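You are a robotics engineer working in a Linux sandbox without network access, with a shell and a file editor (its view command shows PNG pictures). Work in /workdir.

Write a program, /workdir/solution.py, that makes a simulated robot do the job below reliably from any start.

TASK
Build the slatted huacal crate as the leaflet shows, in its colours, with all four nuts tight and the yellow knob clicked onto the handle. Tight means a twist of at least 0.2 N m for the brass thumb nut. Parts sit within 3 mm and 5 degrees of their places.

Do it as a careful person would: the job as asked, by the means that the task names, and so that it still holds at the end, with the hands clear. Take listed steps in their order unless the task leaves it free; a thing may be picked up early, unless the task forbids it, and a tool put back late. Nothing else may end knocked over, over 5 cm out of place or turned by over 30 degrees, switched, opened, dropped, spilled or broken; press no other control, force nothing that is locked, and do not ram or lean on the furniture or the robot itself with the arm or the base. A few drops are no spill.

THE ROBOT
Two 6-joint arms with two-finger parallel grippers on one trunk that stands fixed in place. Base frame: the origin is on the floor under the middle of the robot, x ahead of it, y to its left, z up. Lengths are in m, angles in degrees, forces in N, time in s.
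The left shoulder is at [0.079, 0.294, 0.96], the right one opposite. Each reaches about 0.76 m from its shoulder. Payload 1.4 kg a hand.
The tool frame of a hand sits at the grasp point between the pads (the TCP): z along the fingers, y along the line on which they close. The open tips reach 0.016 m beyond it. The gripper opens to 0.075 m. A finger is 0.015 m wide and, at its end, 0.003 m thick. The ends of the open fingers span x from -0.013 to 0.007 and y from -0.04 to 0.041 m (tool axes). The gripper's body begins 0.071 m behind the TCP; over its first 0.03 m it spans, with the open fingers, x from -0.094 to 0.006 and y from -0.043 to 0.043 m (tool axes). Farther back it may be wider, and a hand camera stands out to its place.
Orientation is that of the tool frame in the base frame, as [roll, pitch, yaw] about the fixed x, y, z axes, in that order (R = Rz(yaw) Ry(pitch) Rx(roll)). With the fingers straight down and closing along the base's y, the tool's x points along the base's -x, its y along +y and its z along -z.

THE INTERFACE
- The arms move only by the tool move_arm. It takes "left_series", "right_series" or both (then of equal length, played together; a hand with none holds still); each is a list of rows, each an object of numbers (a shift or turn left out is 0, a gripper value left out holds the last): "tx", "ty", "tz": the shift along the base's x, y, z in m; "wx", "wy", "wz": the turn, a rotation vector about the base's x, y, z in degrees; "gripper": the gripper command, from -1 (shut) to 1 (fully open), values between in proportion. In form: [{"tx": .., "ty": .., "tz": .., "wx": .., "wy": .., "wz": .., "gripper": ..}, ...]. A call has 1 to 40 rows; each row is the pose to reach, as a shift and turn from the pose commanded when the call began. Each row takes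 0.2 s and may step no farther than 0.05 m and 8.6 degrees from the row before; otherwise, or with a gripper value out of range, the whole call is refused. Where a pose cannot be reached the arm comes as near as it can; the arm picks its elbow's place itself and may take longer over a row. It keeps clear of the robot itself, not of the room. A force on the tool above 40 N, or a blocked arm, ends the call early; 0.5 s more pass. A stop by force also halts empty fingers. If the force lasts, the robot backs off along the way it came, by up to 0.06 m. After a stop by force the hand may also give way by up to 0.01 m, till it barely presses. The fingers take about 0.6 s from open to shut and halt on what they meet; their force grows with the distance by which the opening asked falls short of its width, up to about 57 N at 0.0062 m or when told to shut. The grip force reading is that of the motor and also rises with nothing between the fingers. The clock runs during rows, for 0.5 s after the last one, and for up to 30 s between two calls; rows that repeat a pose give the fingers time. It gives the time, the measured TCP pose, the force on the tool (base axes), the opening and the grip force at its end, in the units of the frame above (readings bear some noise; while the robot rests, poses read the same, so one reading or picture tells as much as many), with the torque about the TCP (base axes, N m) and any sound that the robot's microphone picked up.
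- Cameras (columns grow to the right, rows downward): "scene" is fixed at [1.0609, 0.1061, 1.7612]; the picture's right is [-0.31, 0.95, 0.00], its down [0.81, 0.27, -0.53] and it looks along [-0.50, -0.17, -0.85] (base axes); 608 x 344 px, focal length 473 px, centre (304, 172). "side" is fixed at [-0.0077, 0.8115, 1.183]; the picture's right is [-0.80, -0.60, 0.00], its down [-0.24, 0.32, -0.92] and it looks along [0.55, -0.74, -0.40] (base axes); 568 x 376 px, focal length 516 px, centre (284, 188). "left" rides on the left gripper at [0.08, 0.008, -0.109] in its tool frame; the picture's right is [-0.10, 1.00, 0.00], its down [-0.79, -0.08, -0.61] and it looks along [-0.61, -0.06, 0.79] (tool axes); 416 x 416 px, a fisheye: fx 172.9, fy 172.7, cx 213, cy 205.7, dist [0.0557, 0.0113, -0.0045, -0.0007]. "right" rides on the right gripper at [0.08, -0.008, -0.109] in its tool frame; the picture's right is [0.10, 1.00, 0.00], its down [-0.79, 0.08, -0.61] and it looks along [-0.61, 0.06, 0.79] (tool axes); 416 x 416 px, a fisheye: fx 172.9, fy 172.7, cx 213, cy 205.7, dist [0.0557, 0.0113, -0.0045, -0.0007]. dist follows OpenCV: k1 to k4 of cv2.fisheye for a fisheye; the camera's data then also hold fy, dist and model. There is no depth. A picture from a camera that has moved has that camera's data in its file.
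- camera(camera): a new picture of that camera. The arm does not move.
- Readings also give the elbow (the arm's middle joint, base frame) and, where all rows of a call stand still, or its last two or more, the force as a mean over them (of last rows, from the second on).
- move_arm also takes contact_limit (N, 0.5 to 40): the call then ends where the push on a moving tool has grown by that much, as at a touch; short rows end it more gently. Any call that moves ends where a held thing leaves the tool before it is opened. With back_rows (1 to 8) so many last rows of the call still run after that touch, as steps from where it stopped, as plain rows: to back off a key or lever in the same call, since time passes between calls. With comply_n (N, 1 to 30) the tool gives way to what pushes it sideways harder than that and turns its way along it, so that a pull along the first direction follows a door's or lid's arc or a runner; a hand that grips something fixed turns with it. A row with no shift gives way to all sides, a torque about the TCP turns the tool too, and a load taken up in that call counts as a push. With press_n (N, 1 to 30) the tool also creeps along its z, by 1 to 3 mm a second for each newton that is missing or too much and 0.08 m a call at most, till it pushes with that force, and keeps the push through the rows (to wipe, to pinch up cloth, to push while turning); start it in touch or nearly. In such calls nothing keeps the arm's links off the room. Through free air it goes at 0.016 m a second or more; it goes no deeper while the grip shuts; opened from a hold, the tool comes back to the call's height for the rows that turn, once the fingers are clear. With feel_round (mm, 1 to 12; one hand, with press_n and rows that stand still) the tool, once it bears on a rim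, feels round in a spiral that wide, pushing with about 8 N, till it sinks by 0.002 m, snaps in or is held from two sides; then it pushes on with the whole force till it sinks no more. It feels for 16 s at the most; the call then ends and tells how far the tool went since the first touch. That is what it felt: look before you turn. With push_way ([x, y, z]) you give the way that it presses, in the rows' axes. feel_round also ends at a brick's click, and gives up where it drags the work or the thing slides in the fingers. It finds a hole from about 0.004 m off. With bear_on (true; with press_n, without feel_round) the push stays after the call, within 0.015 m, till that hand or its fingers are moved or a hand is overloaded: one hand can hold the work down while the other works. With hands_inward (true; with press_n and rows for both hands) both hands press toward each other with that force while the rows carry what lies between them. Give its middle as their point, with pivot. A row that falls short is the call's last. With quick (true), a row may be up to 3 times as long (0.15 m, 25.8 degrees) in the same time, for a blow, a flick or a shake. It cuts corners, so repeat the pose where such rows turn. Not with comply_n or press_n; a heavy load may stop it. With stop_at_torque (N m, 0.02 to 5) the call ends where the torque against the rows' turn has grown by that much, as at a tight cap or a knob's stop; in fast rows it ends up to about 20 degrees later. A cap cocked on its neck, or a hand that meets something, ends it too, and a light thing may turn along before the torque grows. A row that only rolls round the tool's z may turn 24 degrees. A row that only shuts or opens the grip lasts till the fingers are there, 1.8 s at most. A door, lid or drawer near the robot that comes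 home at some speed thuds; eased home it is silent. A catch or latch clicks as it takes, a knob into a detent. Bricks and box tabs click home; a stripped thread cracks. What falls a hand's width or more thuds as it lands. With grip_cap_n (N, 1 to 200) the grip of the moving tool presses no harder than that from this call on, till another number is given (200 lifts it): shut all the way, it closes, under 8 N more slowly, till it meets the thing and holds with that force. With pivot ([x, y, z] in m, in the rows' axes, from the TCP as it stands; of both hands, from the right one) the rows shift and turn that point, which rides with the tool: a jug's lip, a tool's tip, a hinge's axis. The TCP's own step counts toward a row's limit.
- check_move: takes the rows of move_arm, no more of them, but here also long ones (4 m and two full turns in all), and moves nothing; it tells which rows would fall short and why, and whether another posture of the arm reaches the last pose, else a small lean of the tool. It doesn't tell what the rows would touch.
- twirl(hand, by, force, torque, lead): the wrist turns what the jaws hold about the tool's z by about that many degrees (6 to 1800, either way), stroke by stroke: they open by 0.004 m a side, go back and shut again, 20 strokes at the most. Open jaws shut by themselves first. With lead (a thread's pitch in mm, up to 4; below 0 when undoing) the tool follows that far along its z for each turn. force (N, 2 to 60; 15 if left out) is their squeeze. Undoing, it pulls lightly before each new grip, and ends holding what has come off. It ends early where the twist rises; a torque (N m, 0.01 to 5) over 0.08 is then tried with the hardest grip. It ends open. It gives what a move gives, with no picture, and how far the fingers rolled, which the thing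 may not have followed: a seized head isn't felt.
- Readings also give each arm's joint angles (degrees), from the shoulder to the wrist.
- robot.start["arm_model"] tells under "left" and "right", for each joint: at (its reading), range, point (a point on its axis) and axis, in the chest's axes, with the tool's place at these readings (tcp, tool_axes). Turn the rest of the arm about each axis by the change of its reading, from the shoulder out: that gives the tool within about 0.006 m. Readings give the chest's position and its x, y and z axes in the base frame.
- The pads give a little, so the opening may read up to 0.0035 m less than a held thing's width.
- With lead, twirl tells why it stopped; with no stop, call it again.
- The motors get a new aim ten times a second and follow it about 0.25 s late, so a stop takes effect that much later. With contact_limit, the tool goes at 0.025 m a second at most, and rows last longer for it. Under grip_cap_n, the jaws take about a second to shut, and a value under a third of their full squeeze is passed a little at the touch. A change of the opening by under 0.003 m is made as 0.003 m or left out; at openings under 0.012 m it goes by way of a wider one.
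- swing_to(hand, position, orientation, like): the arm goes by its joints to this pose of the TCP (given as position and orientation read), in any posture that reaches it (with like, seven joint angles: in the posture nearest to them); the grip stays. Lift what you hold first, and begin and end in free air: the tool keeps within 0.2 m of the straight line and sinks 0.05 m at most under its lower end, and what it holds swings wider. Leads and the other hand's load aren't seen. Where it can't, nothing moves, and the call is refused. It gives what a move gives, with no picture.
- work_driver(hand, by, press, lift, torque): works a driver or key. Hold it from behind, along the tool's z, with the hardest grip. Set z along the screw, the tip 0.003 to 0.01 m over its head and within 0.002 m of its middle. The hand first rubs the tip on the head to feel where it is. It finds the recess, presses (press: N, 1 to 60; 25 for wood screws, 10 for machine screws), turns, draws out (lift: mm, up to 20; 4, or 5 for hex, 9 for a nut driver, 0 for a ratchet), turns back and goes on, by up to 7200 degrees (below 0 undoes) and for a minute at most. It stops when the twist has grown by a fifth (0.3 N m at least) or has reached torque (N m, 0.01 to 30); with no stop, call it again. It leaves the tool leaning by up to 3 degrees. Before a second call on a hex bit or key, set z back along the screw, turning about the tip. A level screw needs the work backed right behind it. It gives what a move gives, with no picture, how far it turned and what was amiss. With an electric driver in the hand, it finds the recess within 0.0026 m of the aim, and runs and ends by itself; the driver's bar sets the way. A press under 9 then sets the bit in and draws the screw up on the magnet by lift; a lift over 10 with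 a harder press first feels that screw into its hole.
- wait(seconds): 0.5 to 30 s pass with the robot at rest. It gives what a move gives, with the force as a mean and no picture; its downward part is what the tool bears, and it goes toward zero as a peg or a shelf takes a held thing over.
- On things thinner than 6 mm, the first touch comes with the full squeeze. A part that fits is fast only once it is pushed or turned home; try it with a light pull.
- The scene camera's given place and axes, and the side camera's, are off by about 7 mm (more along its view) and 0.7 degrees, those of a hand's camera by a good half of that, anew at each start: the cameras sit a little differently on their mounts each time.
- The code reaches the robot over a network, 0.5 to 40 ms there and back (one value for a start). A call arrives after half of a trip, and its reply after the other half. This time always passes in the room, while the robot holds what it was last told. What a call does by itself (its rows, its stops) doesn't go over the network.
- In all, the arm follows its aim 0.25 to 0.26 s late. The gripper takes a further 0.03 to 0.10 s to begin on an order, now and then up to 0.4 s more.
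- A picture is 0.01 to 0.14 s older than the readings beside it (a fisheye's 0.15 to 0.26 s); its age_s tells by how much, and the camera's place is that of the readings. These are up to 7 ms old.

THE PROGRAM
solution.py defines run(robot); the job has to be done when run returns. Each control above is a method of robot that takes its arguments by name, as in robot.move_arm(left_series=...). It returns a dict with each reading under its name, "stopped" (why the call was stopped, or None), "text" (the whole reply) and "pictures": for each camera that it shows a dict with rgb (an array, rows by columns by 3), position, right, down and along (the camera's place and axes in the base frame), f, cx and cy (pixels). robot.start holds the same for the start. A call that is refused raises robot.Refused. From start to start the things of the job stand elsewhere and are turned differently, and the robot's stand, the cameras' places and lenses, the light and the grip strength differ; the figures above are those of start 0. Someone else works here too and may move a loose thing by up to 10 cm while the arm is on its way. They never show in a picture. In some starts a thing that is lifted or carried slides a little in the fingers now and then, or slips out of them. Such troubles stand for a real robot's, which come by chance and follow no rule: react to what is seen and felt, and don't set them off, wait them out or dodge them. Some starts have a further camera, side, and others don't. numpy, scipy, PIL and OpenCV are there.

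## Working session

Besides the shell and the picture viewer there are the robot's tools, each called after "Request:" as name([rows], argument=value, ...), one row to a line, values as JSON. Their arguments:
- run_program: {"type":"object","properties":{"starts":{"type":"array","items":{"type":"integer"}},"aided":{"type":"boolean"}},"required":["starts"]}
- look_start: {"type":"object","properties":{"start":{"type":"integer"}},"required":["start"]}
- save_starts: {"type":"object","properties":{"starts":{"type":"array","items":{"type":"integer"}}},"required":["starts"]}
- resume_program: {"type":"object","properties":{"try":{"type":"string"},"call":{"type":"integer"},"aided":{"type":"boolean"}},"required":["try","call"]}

Start 0 reads:
time_s: 0.0
left_position: [0.3492, 0.1873, 0.9664]
left_orientation: [-180.0, 0.5, 179.9]
left_force: [-0.2, -0.4, -0.4]
left_torque: [-0.03, 0.01, -0.01]
left_grip_width: 0.075
left_grip_force: 0.1
left_joint angles: [18.8, 17.0, 0.0, 87.9, 74.5, 90.2, 18.7]
left_elbow: [0.1519, 0.2689, 1.2119]
right_position: [0.2787, -0.4344, 0.9639]
right_orientation: [-179.1, -0.5, 179.9]
right_force: [0.0, -0.8, -0.3]
right_torque: [-0.03, 0.0, 0.04]
right_grip_width: 0.075
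right_grip_force: 0.1
right_joint angles: [-26.5, 5.1, 0.0, 103.0, 71.9, 91.0, -26.5]
right_elbow: [0.0989, -0.3189, 1.223]
chest position: [-0.0001, -0.0002, 0.96]
chest axes: [[1.0, 0.0, 0.0], [0.0, 1.0, 0.0], [0.0, 0.0, 1.0]]
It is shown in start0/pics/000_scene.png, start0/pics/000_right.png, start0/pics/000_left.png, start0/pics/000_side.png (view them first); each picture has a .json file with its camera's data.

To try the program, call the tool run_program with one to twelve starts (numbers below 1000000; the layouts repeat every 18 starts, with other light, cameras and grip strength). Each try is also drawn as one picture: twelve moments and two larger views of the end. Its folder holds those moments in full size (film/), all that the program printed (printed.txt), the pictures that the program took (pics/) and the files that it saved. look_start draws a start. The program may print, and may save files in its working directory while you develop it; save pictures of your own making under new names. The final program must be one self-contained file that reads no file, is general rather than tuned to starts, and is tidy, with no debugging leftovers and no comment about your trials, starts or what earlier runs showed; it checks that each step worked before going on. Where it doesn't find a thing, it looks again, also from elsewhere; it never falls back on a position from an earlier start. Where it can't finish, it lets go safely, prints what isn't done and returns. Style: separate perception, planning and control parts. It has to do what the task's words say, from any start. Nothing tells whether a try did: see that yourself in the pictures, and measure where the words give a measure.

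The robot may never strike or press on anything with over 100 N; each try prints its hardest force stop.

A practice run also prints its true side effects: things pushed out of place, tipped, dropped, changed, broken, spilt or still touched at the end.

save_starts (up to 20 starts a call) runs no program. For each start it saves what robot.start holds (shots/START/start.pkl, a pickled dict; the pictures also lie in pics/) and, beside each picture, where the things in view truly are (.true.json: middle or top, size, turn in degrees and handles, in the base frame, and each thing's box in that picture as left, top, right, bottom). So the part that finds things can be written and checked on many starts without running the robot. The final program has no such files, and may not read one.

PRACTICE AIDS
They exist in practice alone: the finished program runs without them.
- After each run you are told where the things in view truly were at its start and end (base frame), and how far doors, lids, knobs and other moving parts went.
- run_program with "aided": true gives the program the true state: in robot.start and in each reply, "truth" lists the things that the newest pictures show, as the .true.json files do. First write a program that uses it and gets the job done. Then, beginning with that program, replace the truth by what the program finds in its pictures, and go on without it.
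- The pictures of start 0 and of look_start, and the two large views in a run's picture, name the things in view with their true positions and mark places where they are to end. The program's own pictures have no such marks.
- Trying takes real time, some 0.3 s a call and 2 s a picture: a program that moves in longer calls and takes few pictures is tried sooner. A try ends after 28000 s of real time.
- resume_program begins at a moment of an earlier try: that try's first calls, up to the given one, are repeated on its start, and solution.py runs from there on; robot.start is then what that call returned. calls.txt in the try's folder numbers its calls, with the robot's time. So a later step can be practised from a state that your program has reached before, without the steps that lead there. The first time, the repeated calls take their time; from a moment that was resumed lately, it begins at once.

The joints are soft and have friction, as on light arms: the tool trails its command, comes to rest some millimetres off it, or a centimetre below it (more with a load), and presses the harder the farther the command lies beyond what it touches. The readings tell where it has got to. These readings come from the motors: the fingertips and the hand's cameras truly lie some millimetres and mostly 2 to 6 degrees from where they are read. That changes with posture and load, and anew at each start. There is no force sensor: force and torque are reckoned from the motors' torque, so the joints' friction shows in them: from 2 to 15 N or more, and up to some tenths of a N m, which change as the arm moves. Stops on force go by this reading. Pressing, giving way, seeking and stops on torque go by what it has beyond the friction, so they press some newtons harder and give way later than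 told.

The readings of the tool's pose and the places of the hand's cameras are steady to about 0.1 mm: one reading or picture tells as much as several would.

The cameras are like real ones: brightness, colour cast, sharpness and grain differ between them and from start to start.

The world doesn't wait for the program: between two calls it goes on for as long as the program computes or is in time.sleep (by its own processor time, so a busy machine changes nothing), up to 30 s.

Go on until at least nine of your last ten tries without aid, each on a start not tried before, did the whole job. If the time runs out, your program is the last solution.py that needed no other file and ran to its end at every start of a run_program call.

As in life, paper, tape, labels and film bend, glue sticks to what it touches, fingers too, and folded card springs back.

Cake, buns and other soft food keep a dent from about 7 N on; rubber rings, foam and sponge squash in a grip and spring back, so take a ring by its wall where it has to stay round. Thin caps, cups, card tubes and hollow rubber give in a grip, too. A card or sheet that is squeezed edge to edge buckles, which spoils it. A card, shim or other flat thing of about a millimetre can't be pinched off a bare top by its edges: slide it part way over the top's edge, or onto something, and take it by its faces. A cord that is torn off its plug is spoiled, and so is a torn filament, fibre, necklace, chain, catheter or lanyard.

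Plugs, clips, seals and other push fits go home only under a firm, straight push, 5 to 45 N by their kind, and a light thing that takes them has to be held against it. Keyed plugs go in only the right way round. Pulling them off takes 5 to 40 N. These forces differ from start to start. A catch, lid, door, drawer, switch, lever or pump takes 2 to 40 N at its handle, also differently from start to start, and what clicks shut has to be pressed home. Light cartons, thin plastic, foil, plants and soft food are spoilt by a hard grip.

```bash
cd /workdir; ls -laR . | head -50; nproc; free -g; python3 -V; python3 -c "import cv2, numpy, scipy; print(cv2.__version__, numpy.__version__, scipy.__version__)"; for f in start0/pics/*.json; do echo $f; cat $f; echo; done
```

```text
.:
total 16
drwxr-xr-x  4 agent agent 4096 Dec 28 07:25 .
drwxr-xr-x 22 root  root  4096 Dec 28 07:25 ..
drwxr-xr-x  2 agent agent 4096 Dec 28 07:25 pics
drwxr-xr-x  3 agent agent 4096 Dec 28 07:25 start0

./pics:
total 8
drwxr-xr-x 2 agent agent 4096 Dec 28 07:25 .
drwxr-xr-x 4 agent agent 4096 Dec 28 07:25 ..

./start0:
total 12
drwxr-xr-x 3 agent agent 4096 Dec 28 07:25 .
drwxr-xr-x 4 agent agent 4096 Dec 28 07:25 ..
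drwxr-xr-x 2 agent agent 4096 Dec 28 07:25 pics

./start0/pics:
total 1152
drwxr-xr-x 2 agent agent   4096 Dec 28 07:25 .
drwxr-xr-x 3 agent agent   4096 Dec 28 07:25 ..
-rw-r--r-- 1 agent agent    275 Jan  1  1970 000_left.json
-rw-r--r-- 1 agent agent 235635 Jan  1  1970 000_left.png
-rw-r--r-- 1 agent agent    275 Jan  1  1970 000_right.json
-rw-r--r-- 1 agent agent 249491 Jan  1  1970 000_right.png
-rw-r--r-- 1 agent agent    196 Jan  1  1970 000_scene.json
-rw-r--r-- 1 agent agent 330999 Jan  1  1970 000_scene.png
-rw-r--r-- 1 agent agent    198 Jan  1  1970 000_side.json
-rw-r--r-- 1 agent agent 332784 Jan  1  1970 000_side.png
2
               total        used        free      shared  buff/cache   available
Mem:               3           0           3           0           0           3
Swap:              0           0           0
Python 3.13.15
4.12.0 2.3.5 1.16.1
start0/pics/000_left.json
{"position": [0.268, 0.1942, 1.0753], "right": [0.0986, 0.9951, 0.0021], "down": [0.7813, -0.0786, 0.6193], "along": [0.6164, -0.0593, -0.7852], "f": 172.9, "cx": 213.0, "cy": 205.7, "fy": 172.7, "dist": [0.0557, 0.0113, -0.0045, -0.0007], "model": "fisheye", "age_s": 0.222}
start0/pics/000_right.json
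{"position": [0.1995, -0.4402, 1.074], "right": [-0.0958, 0.9953, -0.0138], "down": [0.7921, 0.0846, 0.6045], "along": [0.6028, 0.047, -0.7965], "f": 172.9, "cx": 213.0, "cy": 205.7, "fy": 172.7, "dist": [0.0557, 0.0113, -0.0045, -0.0007], "model": "fisheye", "age_s": 0.226}
start0/pics/000_scene.json
{"position": [1.0609, 0.1061, 1.7612], "right": [-0.3135, 0.9496, 0.0], "down": [0.8061, 0.2661, -0.5286], "along": [-0.5019, -0.1657, -0.8489], "f": 472.6, "cx": 304.0, "cy": 172.0, "age_s": 0.1}
start0/pics/000_side.json
{"position": [-0.0077, 0.8115, 1.183], "right": [-0.8033, -0.5956, 0.0], "down": [-0.2375, 0.3204, -0.917], "along": [0.5462, -0.7366, -0.3988], "f": 516.5, "cx": 284.0, "cy": 188.0, "age_s": 0.091}
```

View /workdir/start0/pics/000_scene.png

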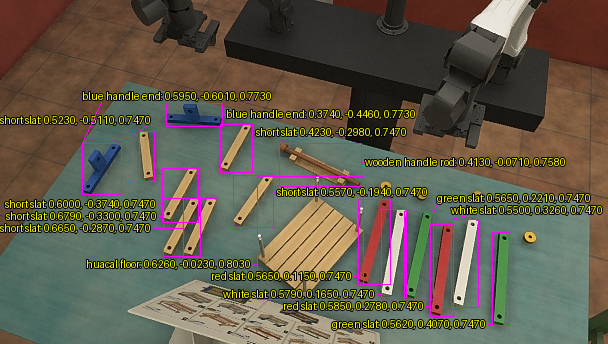

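View /workdir/start0/pics/000_right.png

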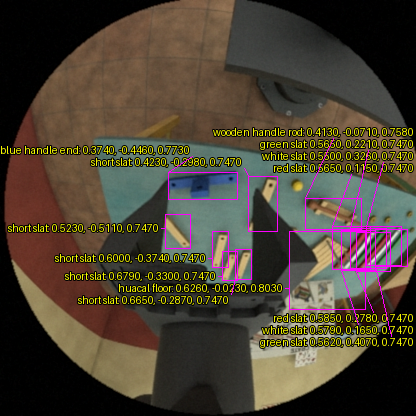

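View /workdir/start0/pics/000_left.png

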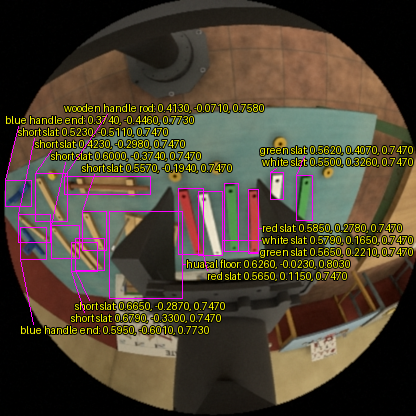

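View /workdir/start0/pics/000_side.png

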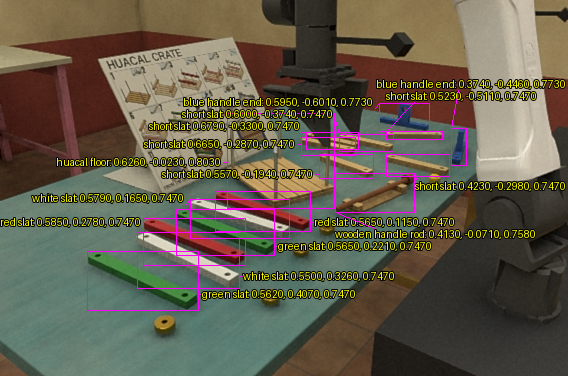

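Request:
save_starts(starts=[0,1,2,3,4,5,6,7,8,9,10,11,12,13,14,15,16,17])

```text
shots/0: start.pkl, pics/000_scene.true.json, pics/000_right.true.json, pics/000_left.true.json, pics/000_side.true.json
shots/1: start.pkl, pics/000_scene.true.json, pics/000_right.true.json, pics/000_left.true.json, pics/000_side.true.json
shots/2: start.pkl, pics/000_scene.true.json, pics/000_right.true.json, pics/000_left.true.json, pics/000_side.true.json
shots/3: start.pkl, pics/000_scene.true.json, pics/000_right.true.json, pics/000_left.true.json, pics/000_side.true.json
shots/4: start.pkl, pics/000_scene.true.json, pics/000_right.true.json, pics/000_left.true.json, pics/000_side.true.json
shots/5: start.pkl, pics/000_scene.true.json, pics/000_right.true.json, pics/000_left.true.json, pics/000_side.true.json
shots/6: start.pkl, pics/000_scene.true.json, pics/000_right.true.json, pics/000_left.true.json, pics/000_side.true.json
shots/7: start.pkl, pics/000_scene.true.json, pics/000_right.true.json, pics/000_left.true.json, pics/000_side.true.json
shots/8: start.pkl, pics/000_scene.true.json, pics/000_right.true.json, pics/000_left.true.json, pics/000_side.true.json
shots/9: start.pkl, pics/000_scene.true.json, pics/000_right.true.json, pics/000_left.true.json, pics/000_side.true.json
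shots/10: start.pkl, pics/000_scene.true.json, pics/000_right.true.json, pics/000_left.true.json, pics/000_side.true.json
shots/11: start.pkl, pics/000_scene.true.json, pics/000_right.true.json, pics/000_left.true.json, pics/000_side.true.json
shots/12: start.pkl, pics/000_scene.true.json, pics/000_right.true.json, pics/000_left.true.json, pics/000_side.true.json
shots/13: start.pkl, pics/000_scene.true.json, pics/000_right.true.json, pics/000_left.true.json, pics/000_side.true.json
shots/14: start.pkl, pics/000_scene.true.json, pics/000_right.true.json, pics/000_left.true.json, pics/000_side.true.json
shots/15: start.pkl, pics/000_scene.true.json, pics/000_right.true.json, pics/000_left.true.json, pics/000_side.true.json
shots/16: start.pkl, pics/000_scene.true.json, pics/000_right.true.json, pics/000_left.true.json, pics/000_side.true.json
shots/17: start.pkl, pics/000_scene.true.json, pics/000_right.true.json, pics/000_left.true.json, pics/000_side.true.json
```

```bash
cd /workdir; ls -la shots/0 shots/0/pics; cat shots/0/pics/000_scene.true.json; echo; python3 -c "
import pickle
d=pickle.load(open('shots/0/start.pkl','rb'))
for k,v in d.items():
    if k=='pictures':
        for c,p in v.items(): print(c,{kk:(vv if kk!='rgb' else vv.shape) for kk,vv in p.items()})
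    else: print(k,':',v)
"
```

```text
shots/0:
total 2272
drwxr-xr-x  3 agent agent    4096 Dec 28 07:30 .
drwxr-xr-x 20 agent agent    4096 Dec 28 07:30 ..
drwxr-xr-x  2 agent agent    4096 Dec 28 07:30 pics
-rw-r--r--  1 agent agent 2311715 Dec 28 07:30 start.pkl

shots/0/pics:
total 1132
drwxr-xr-x 2 agent agent   4096 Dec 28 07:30 .
drwxr-xr-x 3 agent agent   4096 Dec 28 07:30 ..
-rw-r--r-- 1 agent agent    275 Jan  1  1970 000_left.json
-rw-r--r-- 1 agent agent 221181 Jan  1  1970 000_left.png
-rw-r--r-- 1 agent agent   2744 Jan  1  1970 000_left.true.json
-rw-r--r-- 1 agent agent    275 Jan  1  1970 000_right.json
-rw-r--r-- 1 agent agent 244386 Jan  1  1970 000_right.png
-rw-r--r-- 1 agent agent   2702 Jan  1  1970 000_right.true.json
-rw-r--r-- 1 agent agent    196 Jan  1  1970 000_scene.json
-rw-r--r-- 1 agent agent 320119 Jan  1  1970 000_scene.png
-rw-r--r-- 1 agent agent   2759 Jan  1  1970 000_scene.true.json
-rw-r--r-- 1 agent agent    198 Jan  1  1970 000_side.json
-rw-r--r-- 1 agent agent 326383 Jan  1  1970 000_side.png
-rw-r--r-- 1 agent agent   2759 Jan  1  1970 000_side.true.json
{"time_s": 0.0, "things": [{"name": "huacal floor", "centre": [0.626, -0.023, 0.803], "size": [0.212, 0.146, 0.127], "yaw": 158.0, "tilt": 0, "foot_top_z": [0.74, 0.867], "box": [257, 176, 363, 299]}, {"name": "short slat", "centre": [0.557, -0.194, 0.747], "size": [0.15, 0.022, 0.014], "yaw": -10.0, "tilt": 0, "foot_top_z": [0.74, 0.754], "box": [233, 175, 273, 227]}, {"name": "short slat", "centre": [0.665, -0.287, 0.747], "size": [0.15, 0.022, 0.014], "yaw": 3.0, "tilt": 0, "foot_top_z": [0.74, 0.754], "box": [183, 198, 217, 257]}, {"name": "red slat", "centre": [0.585, 0.278, 0.747], "size": [0.216, 0.022, 0.014], "yaw": 2.0, "tilt": 0, "foot_top_z": [0.74, 0.754], "box":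 [430, 224, 453, 316]}, {"name": "red slat", "centre": [0.565, 0.115, 0.747], "size": [0.216, 0.022, 0.014], "yaw": 0.0, "tilt": 0, "foot_top_z": [0.74, 0.754], "box": [358, 199, 390, 284]}, {"name": "short slat", "centre": [0.679, -0.33, 0.747], "size": [0.15, 0.022, 0.014], "yaw": 180.0, "tilt": 0, "foot_top_z": [0.74, 0.754], "box": [163, 198, 200, 256]}, {"name": "short slat", "centre": [0.6, -0.374, 0.747], "size": [0.15, 0.022, 0.014], "yaw": 0.0, "tilt": 0, "foot_top_z": [0.74, 0.754], "box": [162, 168, 198, 222]}, {"name": "white slat", "centre": [0.579, 0.165, 0.747], "size": [0.216, 0.022, 0.014], "yaw": 3.0, "tilt": 0, "foot_top_z": [0.74, 0.754], "box": [381, 209, 406, 297]}, {"name": "white slat", "centre": [0.55, 0.326, 0.747], "size": [0.216, 0.022, 0.014], "yaw": -1.0, "tilt": 0, "foot_top_z": [0.74, 0.754], "box": [451, 219, 478, 307]}, {"name": "short slat", "centre": [0.423, -0.298, 0.747], "size": [0.15, 0.022, 0.014], "yaw": 178.0, "tilt": 0, "foot_top_z": [0.74, 0.754], "box": [220, 124, 252, 172]}, {"name": "short slat", "centre": [0.523, -0.511, 0.747], "size": [0.15, 0.022, 0.014], "yaw": 34.0, "tilt": 0, "foot_top_z": [0.74, 0.754], "box": [139, 131, 154, 181]}, {"name": "green slat", "centre": [0.562, 0.407, 0.747], "size": [0.216, 0.022, 0.014], "yaw": 3.0, "tilt": 0, "foot_top_z": [0.74, 0.754], "box": [492, 232, 509, 325]}, {"name": "green slat", "centre": [0.565, 0.221, 0.747], "size": [0.216, 0.022, 0.014], "yaw": 0.0, "tilt": 0, "foot_top_z": [0.74, 0.754], "box": [404, 211, 433, 299]}, {"name": "blue handle end", "centre": [0.374, -0.446, 0.773], "size": [0.15, 0.022, 0.066], "yaw": -76.0, "tilt": 0, "foot_top_z": [0.74, 0.806], "box": [166, 103, 222, 126]}, {"name": "blue handle end", "centre": [0.595, -0.601, 0.773], "size": [0.15, 0.022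, 0.066], "yaw": 1.0, "tilt": 0, "foot_top_z": [0.74, 0.806], "box": [82, 143, 121, 194]}, {"name": "wooden handle rod", "centre": [0.413, -0.071, 0.758], "size": [0.024, 0.024, 0.234], "yaw": 168.0, "tilt": 90, "foot_top_z": [0.745, 0.771], "box": [279, 143, 361, 186]}]}
stopped : None
text : time_s: 0.0
left_position: [0.3492, 0.1873, 0.9664]
left_orientation: [-180.0, 0.5, 179.9]
left_force: [-0.2, -0.4, -0.4]
left_torque: [-0.03, 0.01, -0.01]
left_grip_width: 0.075
left_grip_force: 0.1
left_joint angles: [18.8, 17.0, 0.0, 87.9, 74.5, 90.2, 18.7]
left_elbow: [0.1519, 0.2689, 1.2119]
right_position: [0.2787, -0.4344, 0.9639]
right_orientation: [-179.1, -0.5, 179.9]
right_force: [0.0, -0.8, -0.3]
right_torque: [-0.03, 0.0, 0.04]
right_grip_width: 0.075
right_grip_force: 0.1
right_joint angles: [-26.5, 5.1, 0.0, 103.0, 71.9, 91.0, -26.5]
right_elbow: [0.0989, -0.3189, 1.223]
chest position: [-0.0001, -0.0002, 0.96]
chest axes: [[1.0, 0.0, 0.0], [0.0, 1.0, 0.0], [0.0, 0.0, 1.0]]
time_s : 0.0
left_position : [0.3492, 0.1873, 0.9664]
left_orientation : [-180.0, 0.5, 179.9]
left_force : [-0.2, -0.4, -0.4]
left_torque : [-0.03, 0.01, -0.01]
left_grip_width : 0.075
left_grip_force : 0.1
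left_joint angles : [18.8, 17.0, 0.0, 87.9, 74.5, 90.2, 18.7]
left_elbow : [0.1519, 0.2689, 1.2119]
right_position : [0.2787, -0.4344, 0.9639]
right_orientation : [-179.1, -0.5, 179.9]
right_force : [0.0, -0.8, -0.3]
right_torque : [-0.03, 0.0, 0.04]
right_grip_width : 0.075
right_grip_force : 0.1
right_joint angles : [-26.5, 5.1, 0.0, 103.0, 71.9, 91.0, -26.5]
right_elbow : [0.0989, -0.3189, 1.223]
chest position : [-0.0001, -0.0002, 0.96]
chest axes : [[1.0, 0.0, 0.0], [0.0, 1.0, 0.0], [0.0, 0.0, 1.0]]
scene {'position': array([1.0609, 0.1061, 1.7612]), 'right': array([-0.3135,  0.9496,  0.    ]), 'down': array([ 0.8061,  0.2661, -0.5286]), 'along': array([-0.5019, -0.1657, -0.8489]), 'f': 472.6, 'cx': 304.0, 'cy': 172.0, 'age_s': 0.1, 'rgb': (344, 608, 3)}
right {'position': array([ 0.1995, -0.4402,  1.074 ]), 'right': array([-0.0958,  0.9953, -0.0138]), 'down': array([0.7921, 0.0846, 0.6045]), 'along': array([ 0.6028,  0.047 , -0.7965]), 'f': 172.9, 'cx': 213.0, 'cy': 205.7, 'fy': 172.7, 'dist': array([ 0.0557,  0.0113, -0.0045, -0.0007]), 'model': 'fisheye', 'age_s': 0.226, 'rgb': (416, 416, 3)}
left {'position': array([0.268 , 0.1942, 1.0753]), 'right': array([0.0986, 0.9951, 0.0021]), 'down': array([ 0.7813, -0.0786,  0.6193]), 'along': array([ 0.6164, -0.0593, -0.7852]), 'f': 172.9, 'cx': 213.0, 'cy': 205.7, 'fy': 172.7, 'dist': array([ 0.0557,  0.0113, -0.0045, -0.0007]), 'model': 'fisheye', 'age_s': 0.222, 'rgb': (416, 416, 3)}
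side {'position': array([-0.0077,  0.8115,  1.183 ]), 'right': array([-0.8033, -0.5956,  0.    ]), 'down': array([-0.2375,  0.3204, -0.917 ]), 'along': array([ 0.5462, -0.7366, -0.3988]), 'f': 516.5, 'cx': 284.0, 'cy': 188.0, 'age_s': 0.091, 'rgb': (376, 568, 3)}
arm_model : {'left': {'at': [18.8, 17.04, 0.0, 87.91, 74.55, 90.22, 18.74], 'range': [[-148.0, 173.0], [-88.0, 118.0], [0.0, 0.0], [2.0, 175.0], [-88.0, 88.0], [2.0, 178.0], [-118.0, 118.0]], 'point': [[0.06, 0.3, -0.0409], [0.0789, 0.2935, 0.0], [0.0789, 0.2935, 0.0], [0.1522, 0.2686, 0.2524], [0.3909, 0.1873, 0.2472], [0.4289, 0.1744, 0.1735], [0.3919, 0.1872, 0.1379]], 'axis': [[0.0, 0.0, -1.0], [0.3223, 0.9466, 0.0], [0.0, 0.0, 0.0], [0.3223, 0.9466, 0.0], [0.3223, 0.9466, 0.0], [0.9466, -0.3223, 0.0088], [-0.0095, -0.0008, 1.0]], 'slides': [False, False, False, False, False, False, False], 'tcp': [0.3491, 0.1873, 0.0065], 'tool_axes': [[-1.0, 0.0011, -0.0095], [0.0011, 1.0, 0.0008], [0.0095, 0.0008, -1.0]]}, 'right': {'at': [-26.55, 5.15, 0.0, 102.95, 71.92, 90.98, -26.45], 'range': [[-148.0, 173.0], [-88.0, 118.0], [0.0, 0.0], [2.0, 175.0], [-88.0, 88.0], [2.0, 178.0], [-118.0, 118.0]], 'point': [[0.06, -0.3, -0.0409], [0.0779, -0.3089, 0.0], [0.0779, -0.3089, 0.0], [0.0991, -0.3195, 0.2629], [0.3241, -0.4319, 0.2438], [0.3594, -0.4496, 0.1698], [0.3238, -0.4325, 0.1346]], 'axis': [[0.0, 0.0, 1.0], [0.447, 0.8946, 0.0], [0.0, 0.0, 0.0], [0.447, 0.8946, 0.0], [0.447, 0.8946, 0.0], [-0.8946, 0.447, 0.0004], [-0.008, -0.0151, -0.9999]], 'slides': [False, False, False, False, False, False, False], 'tcp': [0.2787, -0.4344, 0.0039], 'tool_axes': [[-1.0, 0.0018, 0.008], [0.0016, 0.9999, -0.0151], [-0.008, -0.0151, -0.9999]]}}
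```

```bash
cd /workdir; mkdir -p tmp; cat > tools_view.py <<'E'
import sys, cv2, numpy as np
def up(path, out, box=None, s=3):
    im=cv2.imread(path)
    if box: im=im[box[1]:box[3], box[0]:box[2]]
    im=cv2.resize(im,None,fx=s,fy=s,interpolation=cv2.INTER_CUBIC)
    cv2.imwrite(out,im)
if __name__=='__main__':
    a=sys.argv
    box=[int(x) for x in a[4].split(',')] if len(a)>4 else None
    up(a[1],a[2],box,float(a[3]))
E
python3 tools_view.py shots/0/pics/000_scene.png tmp/a.png 3
python3 tools_view.py shots/0/pics/000_side.png tmp/b.png 3
python3 tools_view.py shots/0/pics/000_side.png tmp/c.png 8 90,25,300,200
ls shots/*/pics/*side.png | wc -l
```

```text
18
```

View /workdir/tmp/a.png

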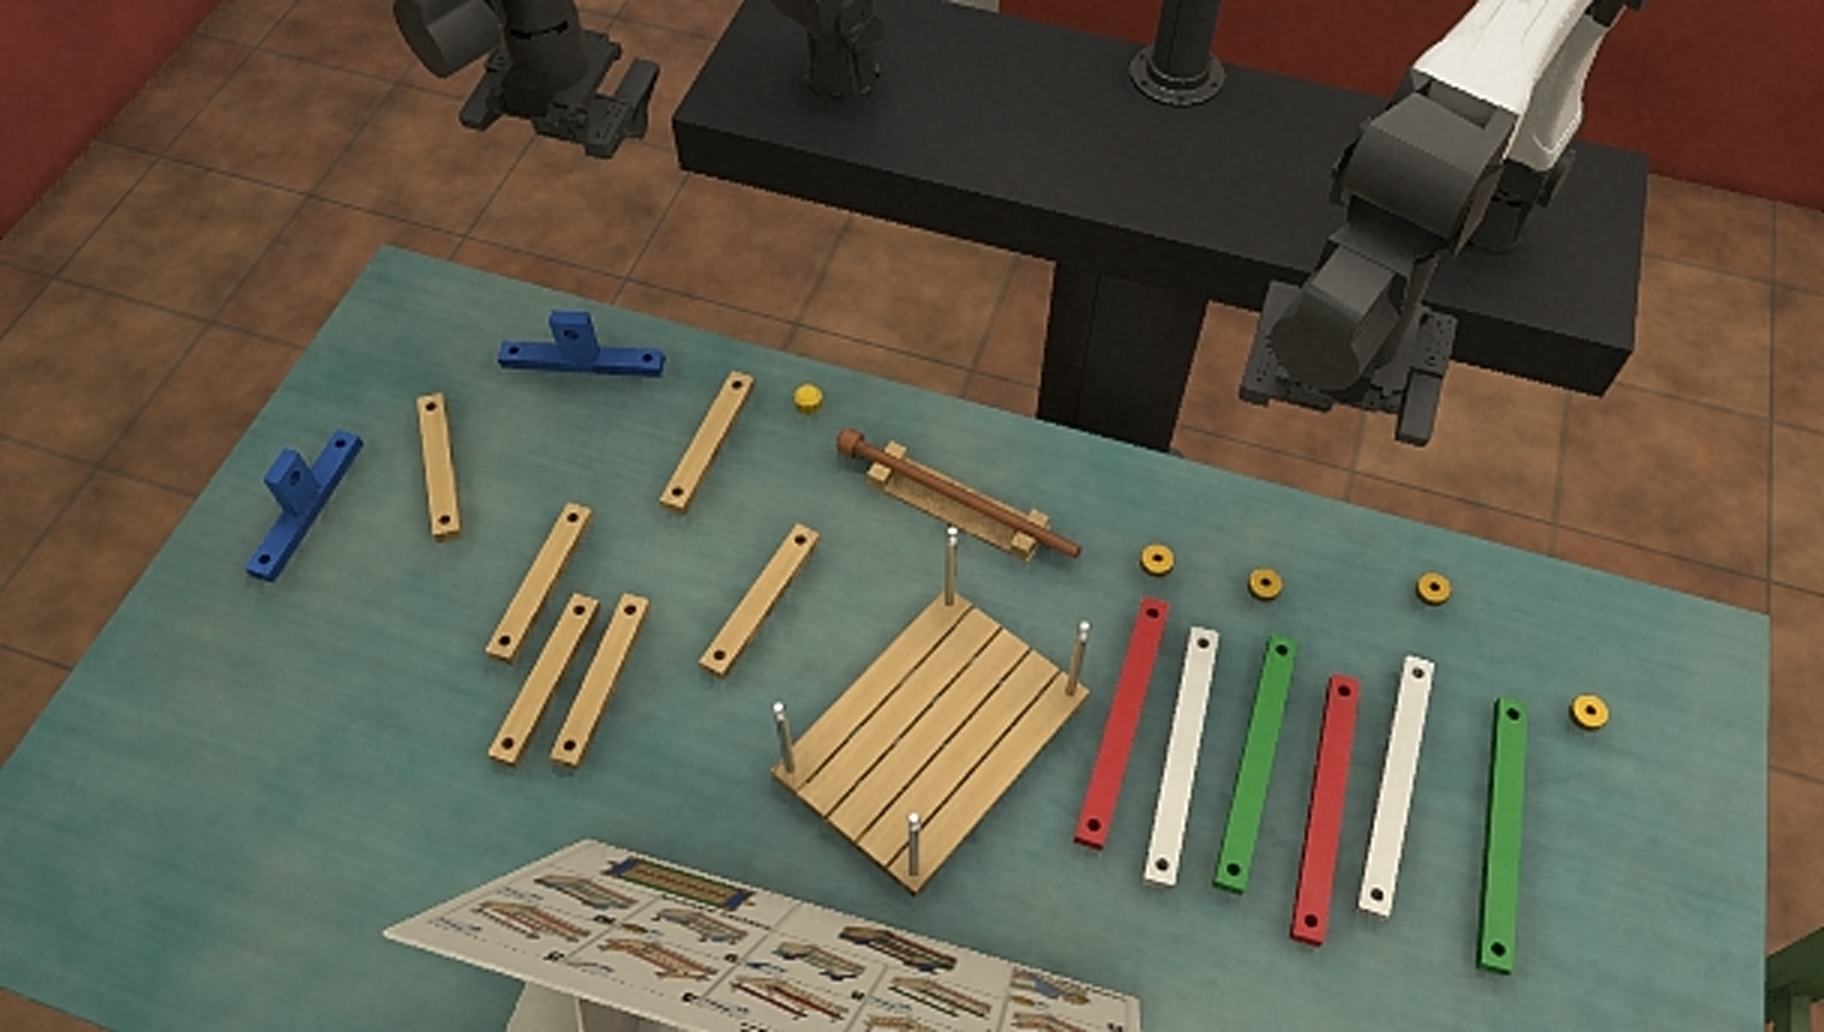

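View /workdir/tmp/b.png

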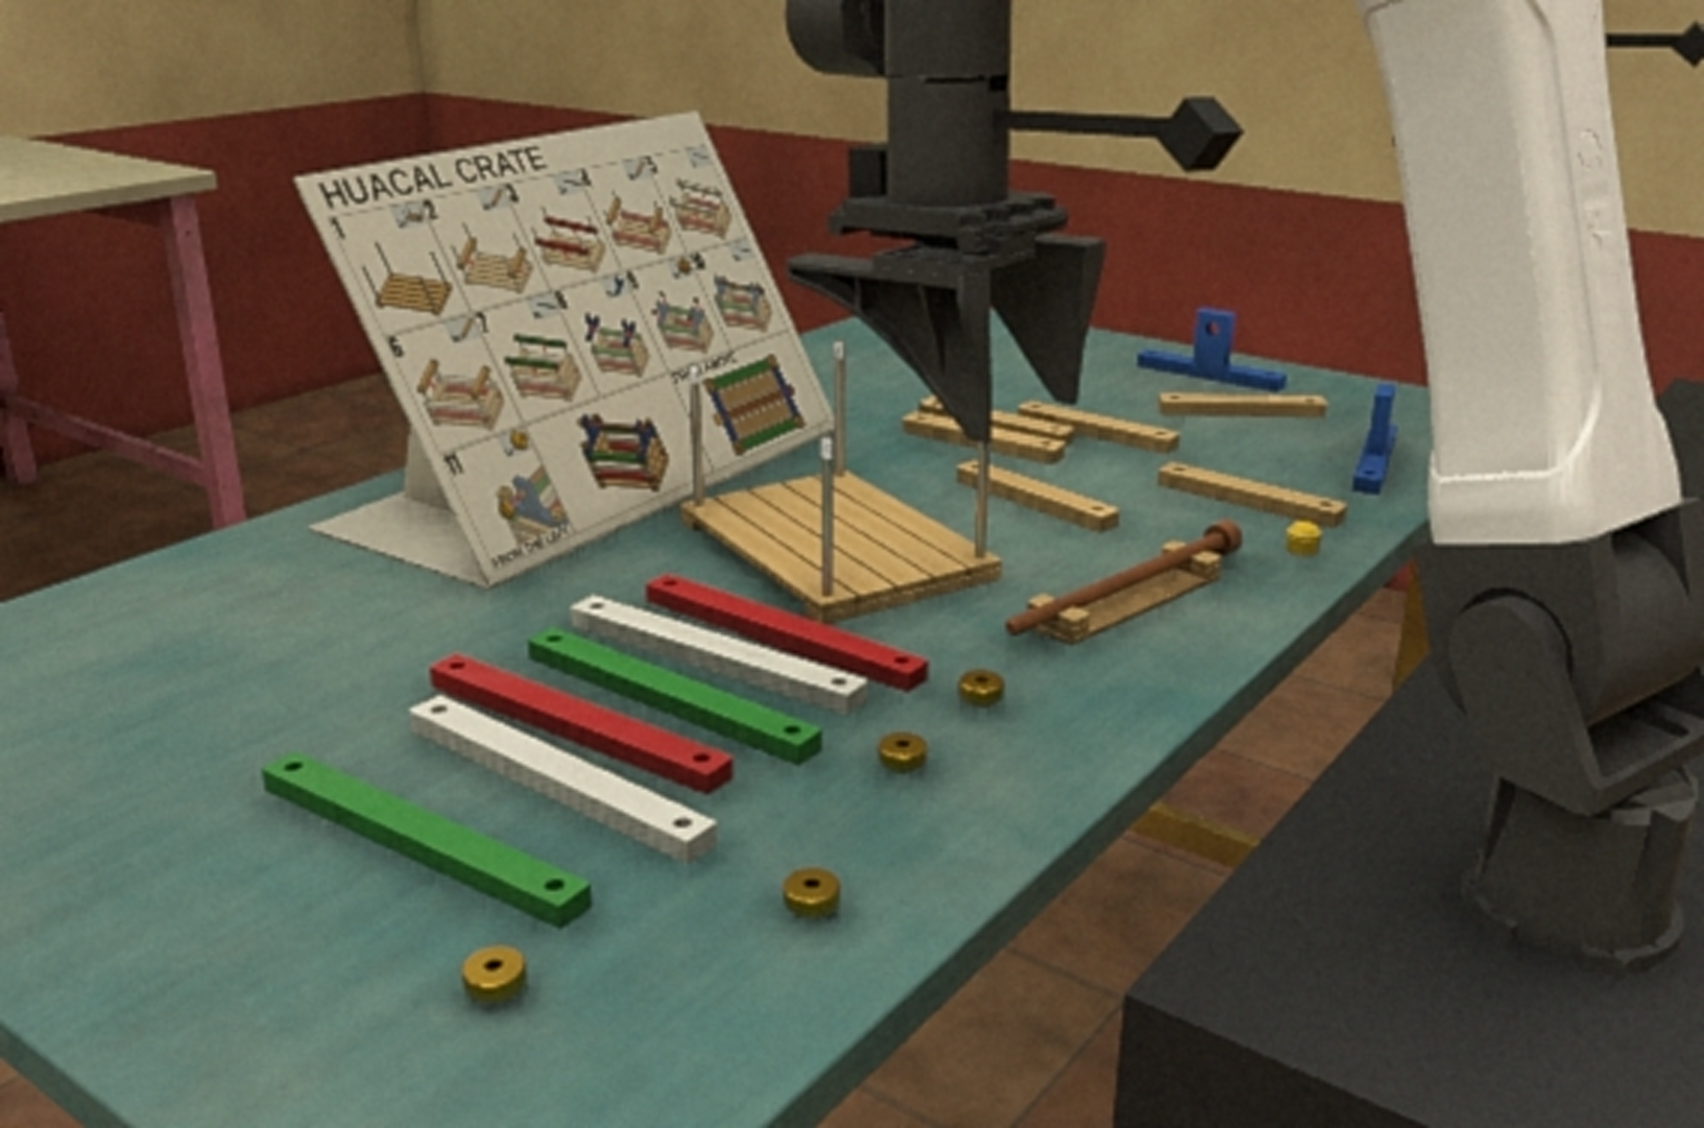

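View /workdir/tmp/c.png

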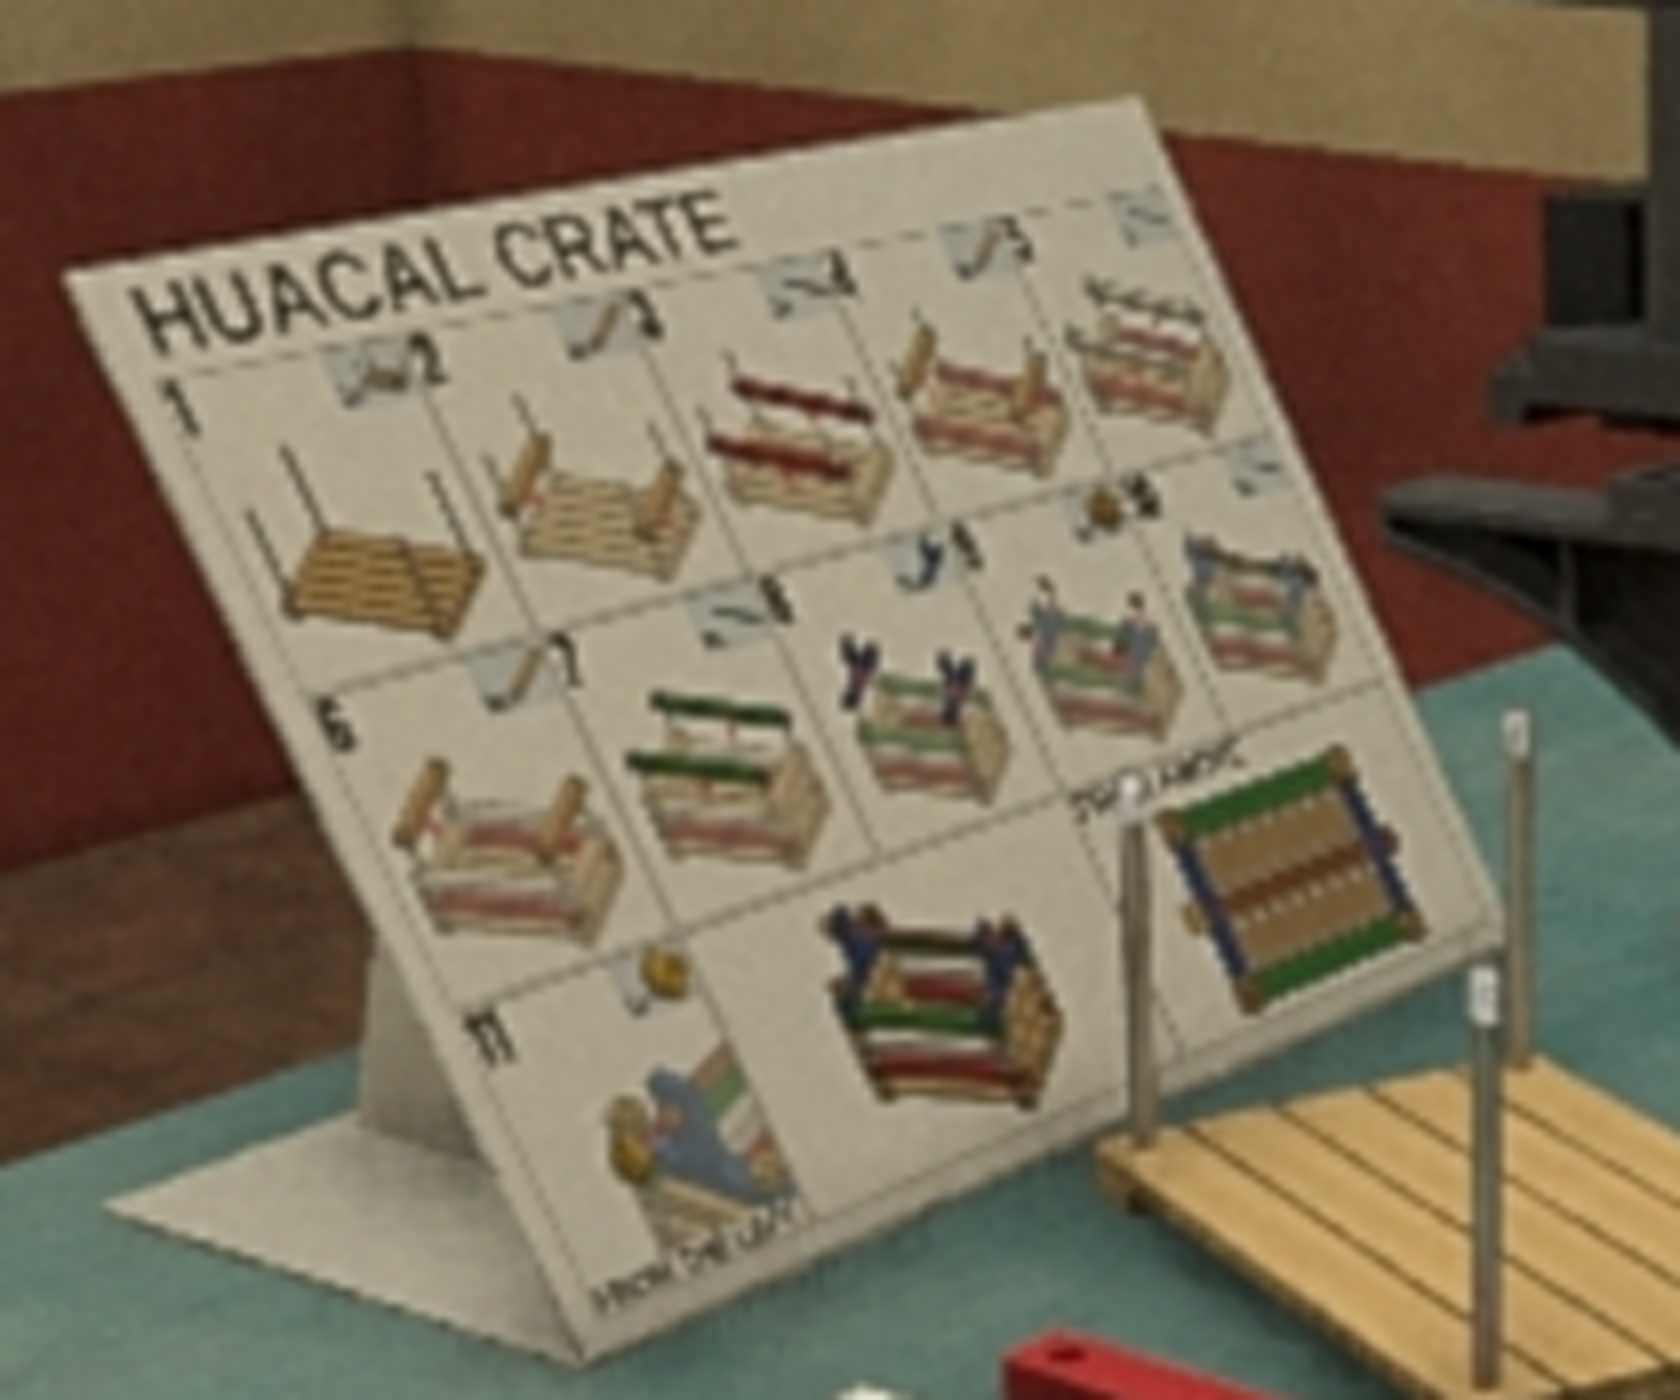

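```bash
cd /workdir; python3 -c "
import cv2, numpy as np
for cam in ['scene','side']:
  for part in range(2):
    ims=[]
    for s in range(part*9,part*9+9):
        im=cv2.imread(f'shots/{s}/pics/000_{cam}.png')
        im=cv2.resize(im,(608,376 if cam=='side' else 344))
        cv2.putText(im,str(s),(5,25),0,0.8,(0,255,255),2)
        ims.append(im)
    cv2.imwrite(f'tmp/{cam}{part}.png',np.vstack([np.hstack(ims[i*3:i*3+3]) for i in range(3)]))
for s in range(18):
    print(s,[cv2.imread(f'shots/{s}/pics/000_{c}.png').shape for c in ['scene','side','left']], open(f'shots/{s}/pics/000_scene.json').read()[:60], open(f'shots/{s}/pics/000_side.json').read()[:60])
"
```

```text
0 [(344, 608, 3), (376, 568, 3), (416, 416, 3)] {"position": [1.0609, 0.1061, 1.7612], "right": [-0.3135, 0. {"position": [-0.0077, 0.8115, 1.183], "right": [-0.8033, -0
1 [(344, 608, 3), (376, 568, 3), (416, 416, 3)] {"position": [1.2292, -0.19, 1.5467], "right": [0.0828, 0.99 {"position": [0.1279, 1.2006, 1.3426], "right": [-0.9589, -0
2 [(344, 608, 3), (376, 568, 3), (416, 416, 3)] {"position": [0.3505, 0.7492, 1.4362], "right": [-0.9953, -0 {"position": [0.8788, -1.0409, 1.1807], "right": [0.8842, 0.
3 [(344, 608, 3), (376, 568, 3), (416, 416, 3)] {"position": [1.2131, -0.294, 1.4972], "right": [0.4317, 0.9 {"position": [-0.1213, 1.2595, 1.4379], "right": [-0.8603, -
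4 [(344, 608, 3), (376, 568, 3), (416, 416, 3)] {"position": [1.0744, -0.1521, 1.7901], "right": [0.1258, 0. {"position": [0.26, 1.0159, 1.0902], "right": [-0.9844, -0.1
5 [(344, 608, 3), (376, 568, 3), (416, 416, 3)] {"position": [1.1441, 0.4858, 1.4221], "right": [-0.5074, 0. {"position": [0.2594, 1.3354, 1.1648], "right": [-0.9807, -0
6 [(344, 608, 3), (376, 568, 3), (416, 416, 3)] {"position": [-0.0402, 1.1669, 1.6674], "right": [-0.8997, - {"position": [0.5836, 1.0401, 1.301], "right": [-0.9914, 0.1
7 [(344, 608, 3), (376, 568, 3), (416, 416, 3)] {"position": [0.2293, 0.5368, 1.7767], "right": [-0.9046, -0 {"position": [0.0922, -1.347, 1.2064], "right": [0.9511, -0.
8 [(344, 608, 3), (376, 568, 3), (416, 416, 3)] {"position": [1.0671, -0.3772, 1.6517], "right": [0.4241, 0. {"position": [-0.5083, -0.9995, 1.4492], "right": [0.6528, -
9 [(344, 608, 3), (376, 568, 3), (416, 416, 3)] {"position": [0.7501, 0.8562, 1.5364], "right": [-0.8754, 0. {"position": [0.0592, 1.0166, 1.1695], "right": [-0.889, -0.
10 [(344, 608, 3), (376, 568, 3), (416, 416, 3)] {"position": [0.9878, 0.7817, 1.5047], "right": [-0.7366, 0. {"position": [0.0219, 1.0623, 1.2046], "right": [-0.9355, -0
11 [(344, 608, 3), (376, 568, 3), (416, 416, 3)] {"position": [0.3352, -0.6126, 1.66], "right": [0.9697, -0.2 {"position": [-0.091, 1.0023, 1.0742], "right": [-0.7738, -0
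12 [(344, 608, 3), (376, 568, 3), (416, 416, 3)] {"position": [0.2067, 0.8818, 1.5151], "right": [-0.9306, -0 {"position": [0.1886, 1.4012, 1.1641], "right": [-0.9709, -0
13 [(344, 608, 3), (376, 568, 3), (416, 416, 3)] {"position": [1.1922, -0.1071, 1.6789], "right": [0.0647, 0. {"position": [0.0568, -0.9814, 1.2577], "right": [0.842, -0.
14 [(344, 608, 3), (376, 568, 3), (416, 416, 3)] {"position": [0.8819, -1.2351, 1.7035], "right": [0.9528, 0. {"position": [0.3985, 0.9096, 1.2323], "right": [-0.9645, -0
15 [(344, 608, 3), (376, 568, 3), (416, 416, 3)] {"position": [-0.2411, 0.5517, 2.0288], "right": [-0.5728, - {"position": [-0.0986, 0.8782, 1.224], "right": [-0.7911, -0
16 [(344, 608, 3), (376, 568, 3), (416, 416, 3)] {"position": [0.057, -0.6732, 2.1159], "right": [0.8203, -0. {"position": [0.2107, -0.9873, 1.0919], "right": [0.9509, -0
17 [(344, 608, 3), (376, 568, 3), (416, 416, 3)] {"position": [0.1792, -1.0164, 1.9491], "right": [0.9737, -0 {"position": [-0.0193, 0.9221, 1.2632], "right": [-0.9023, -
```

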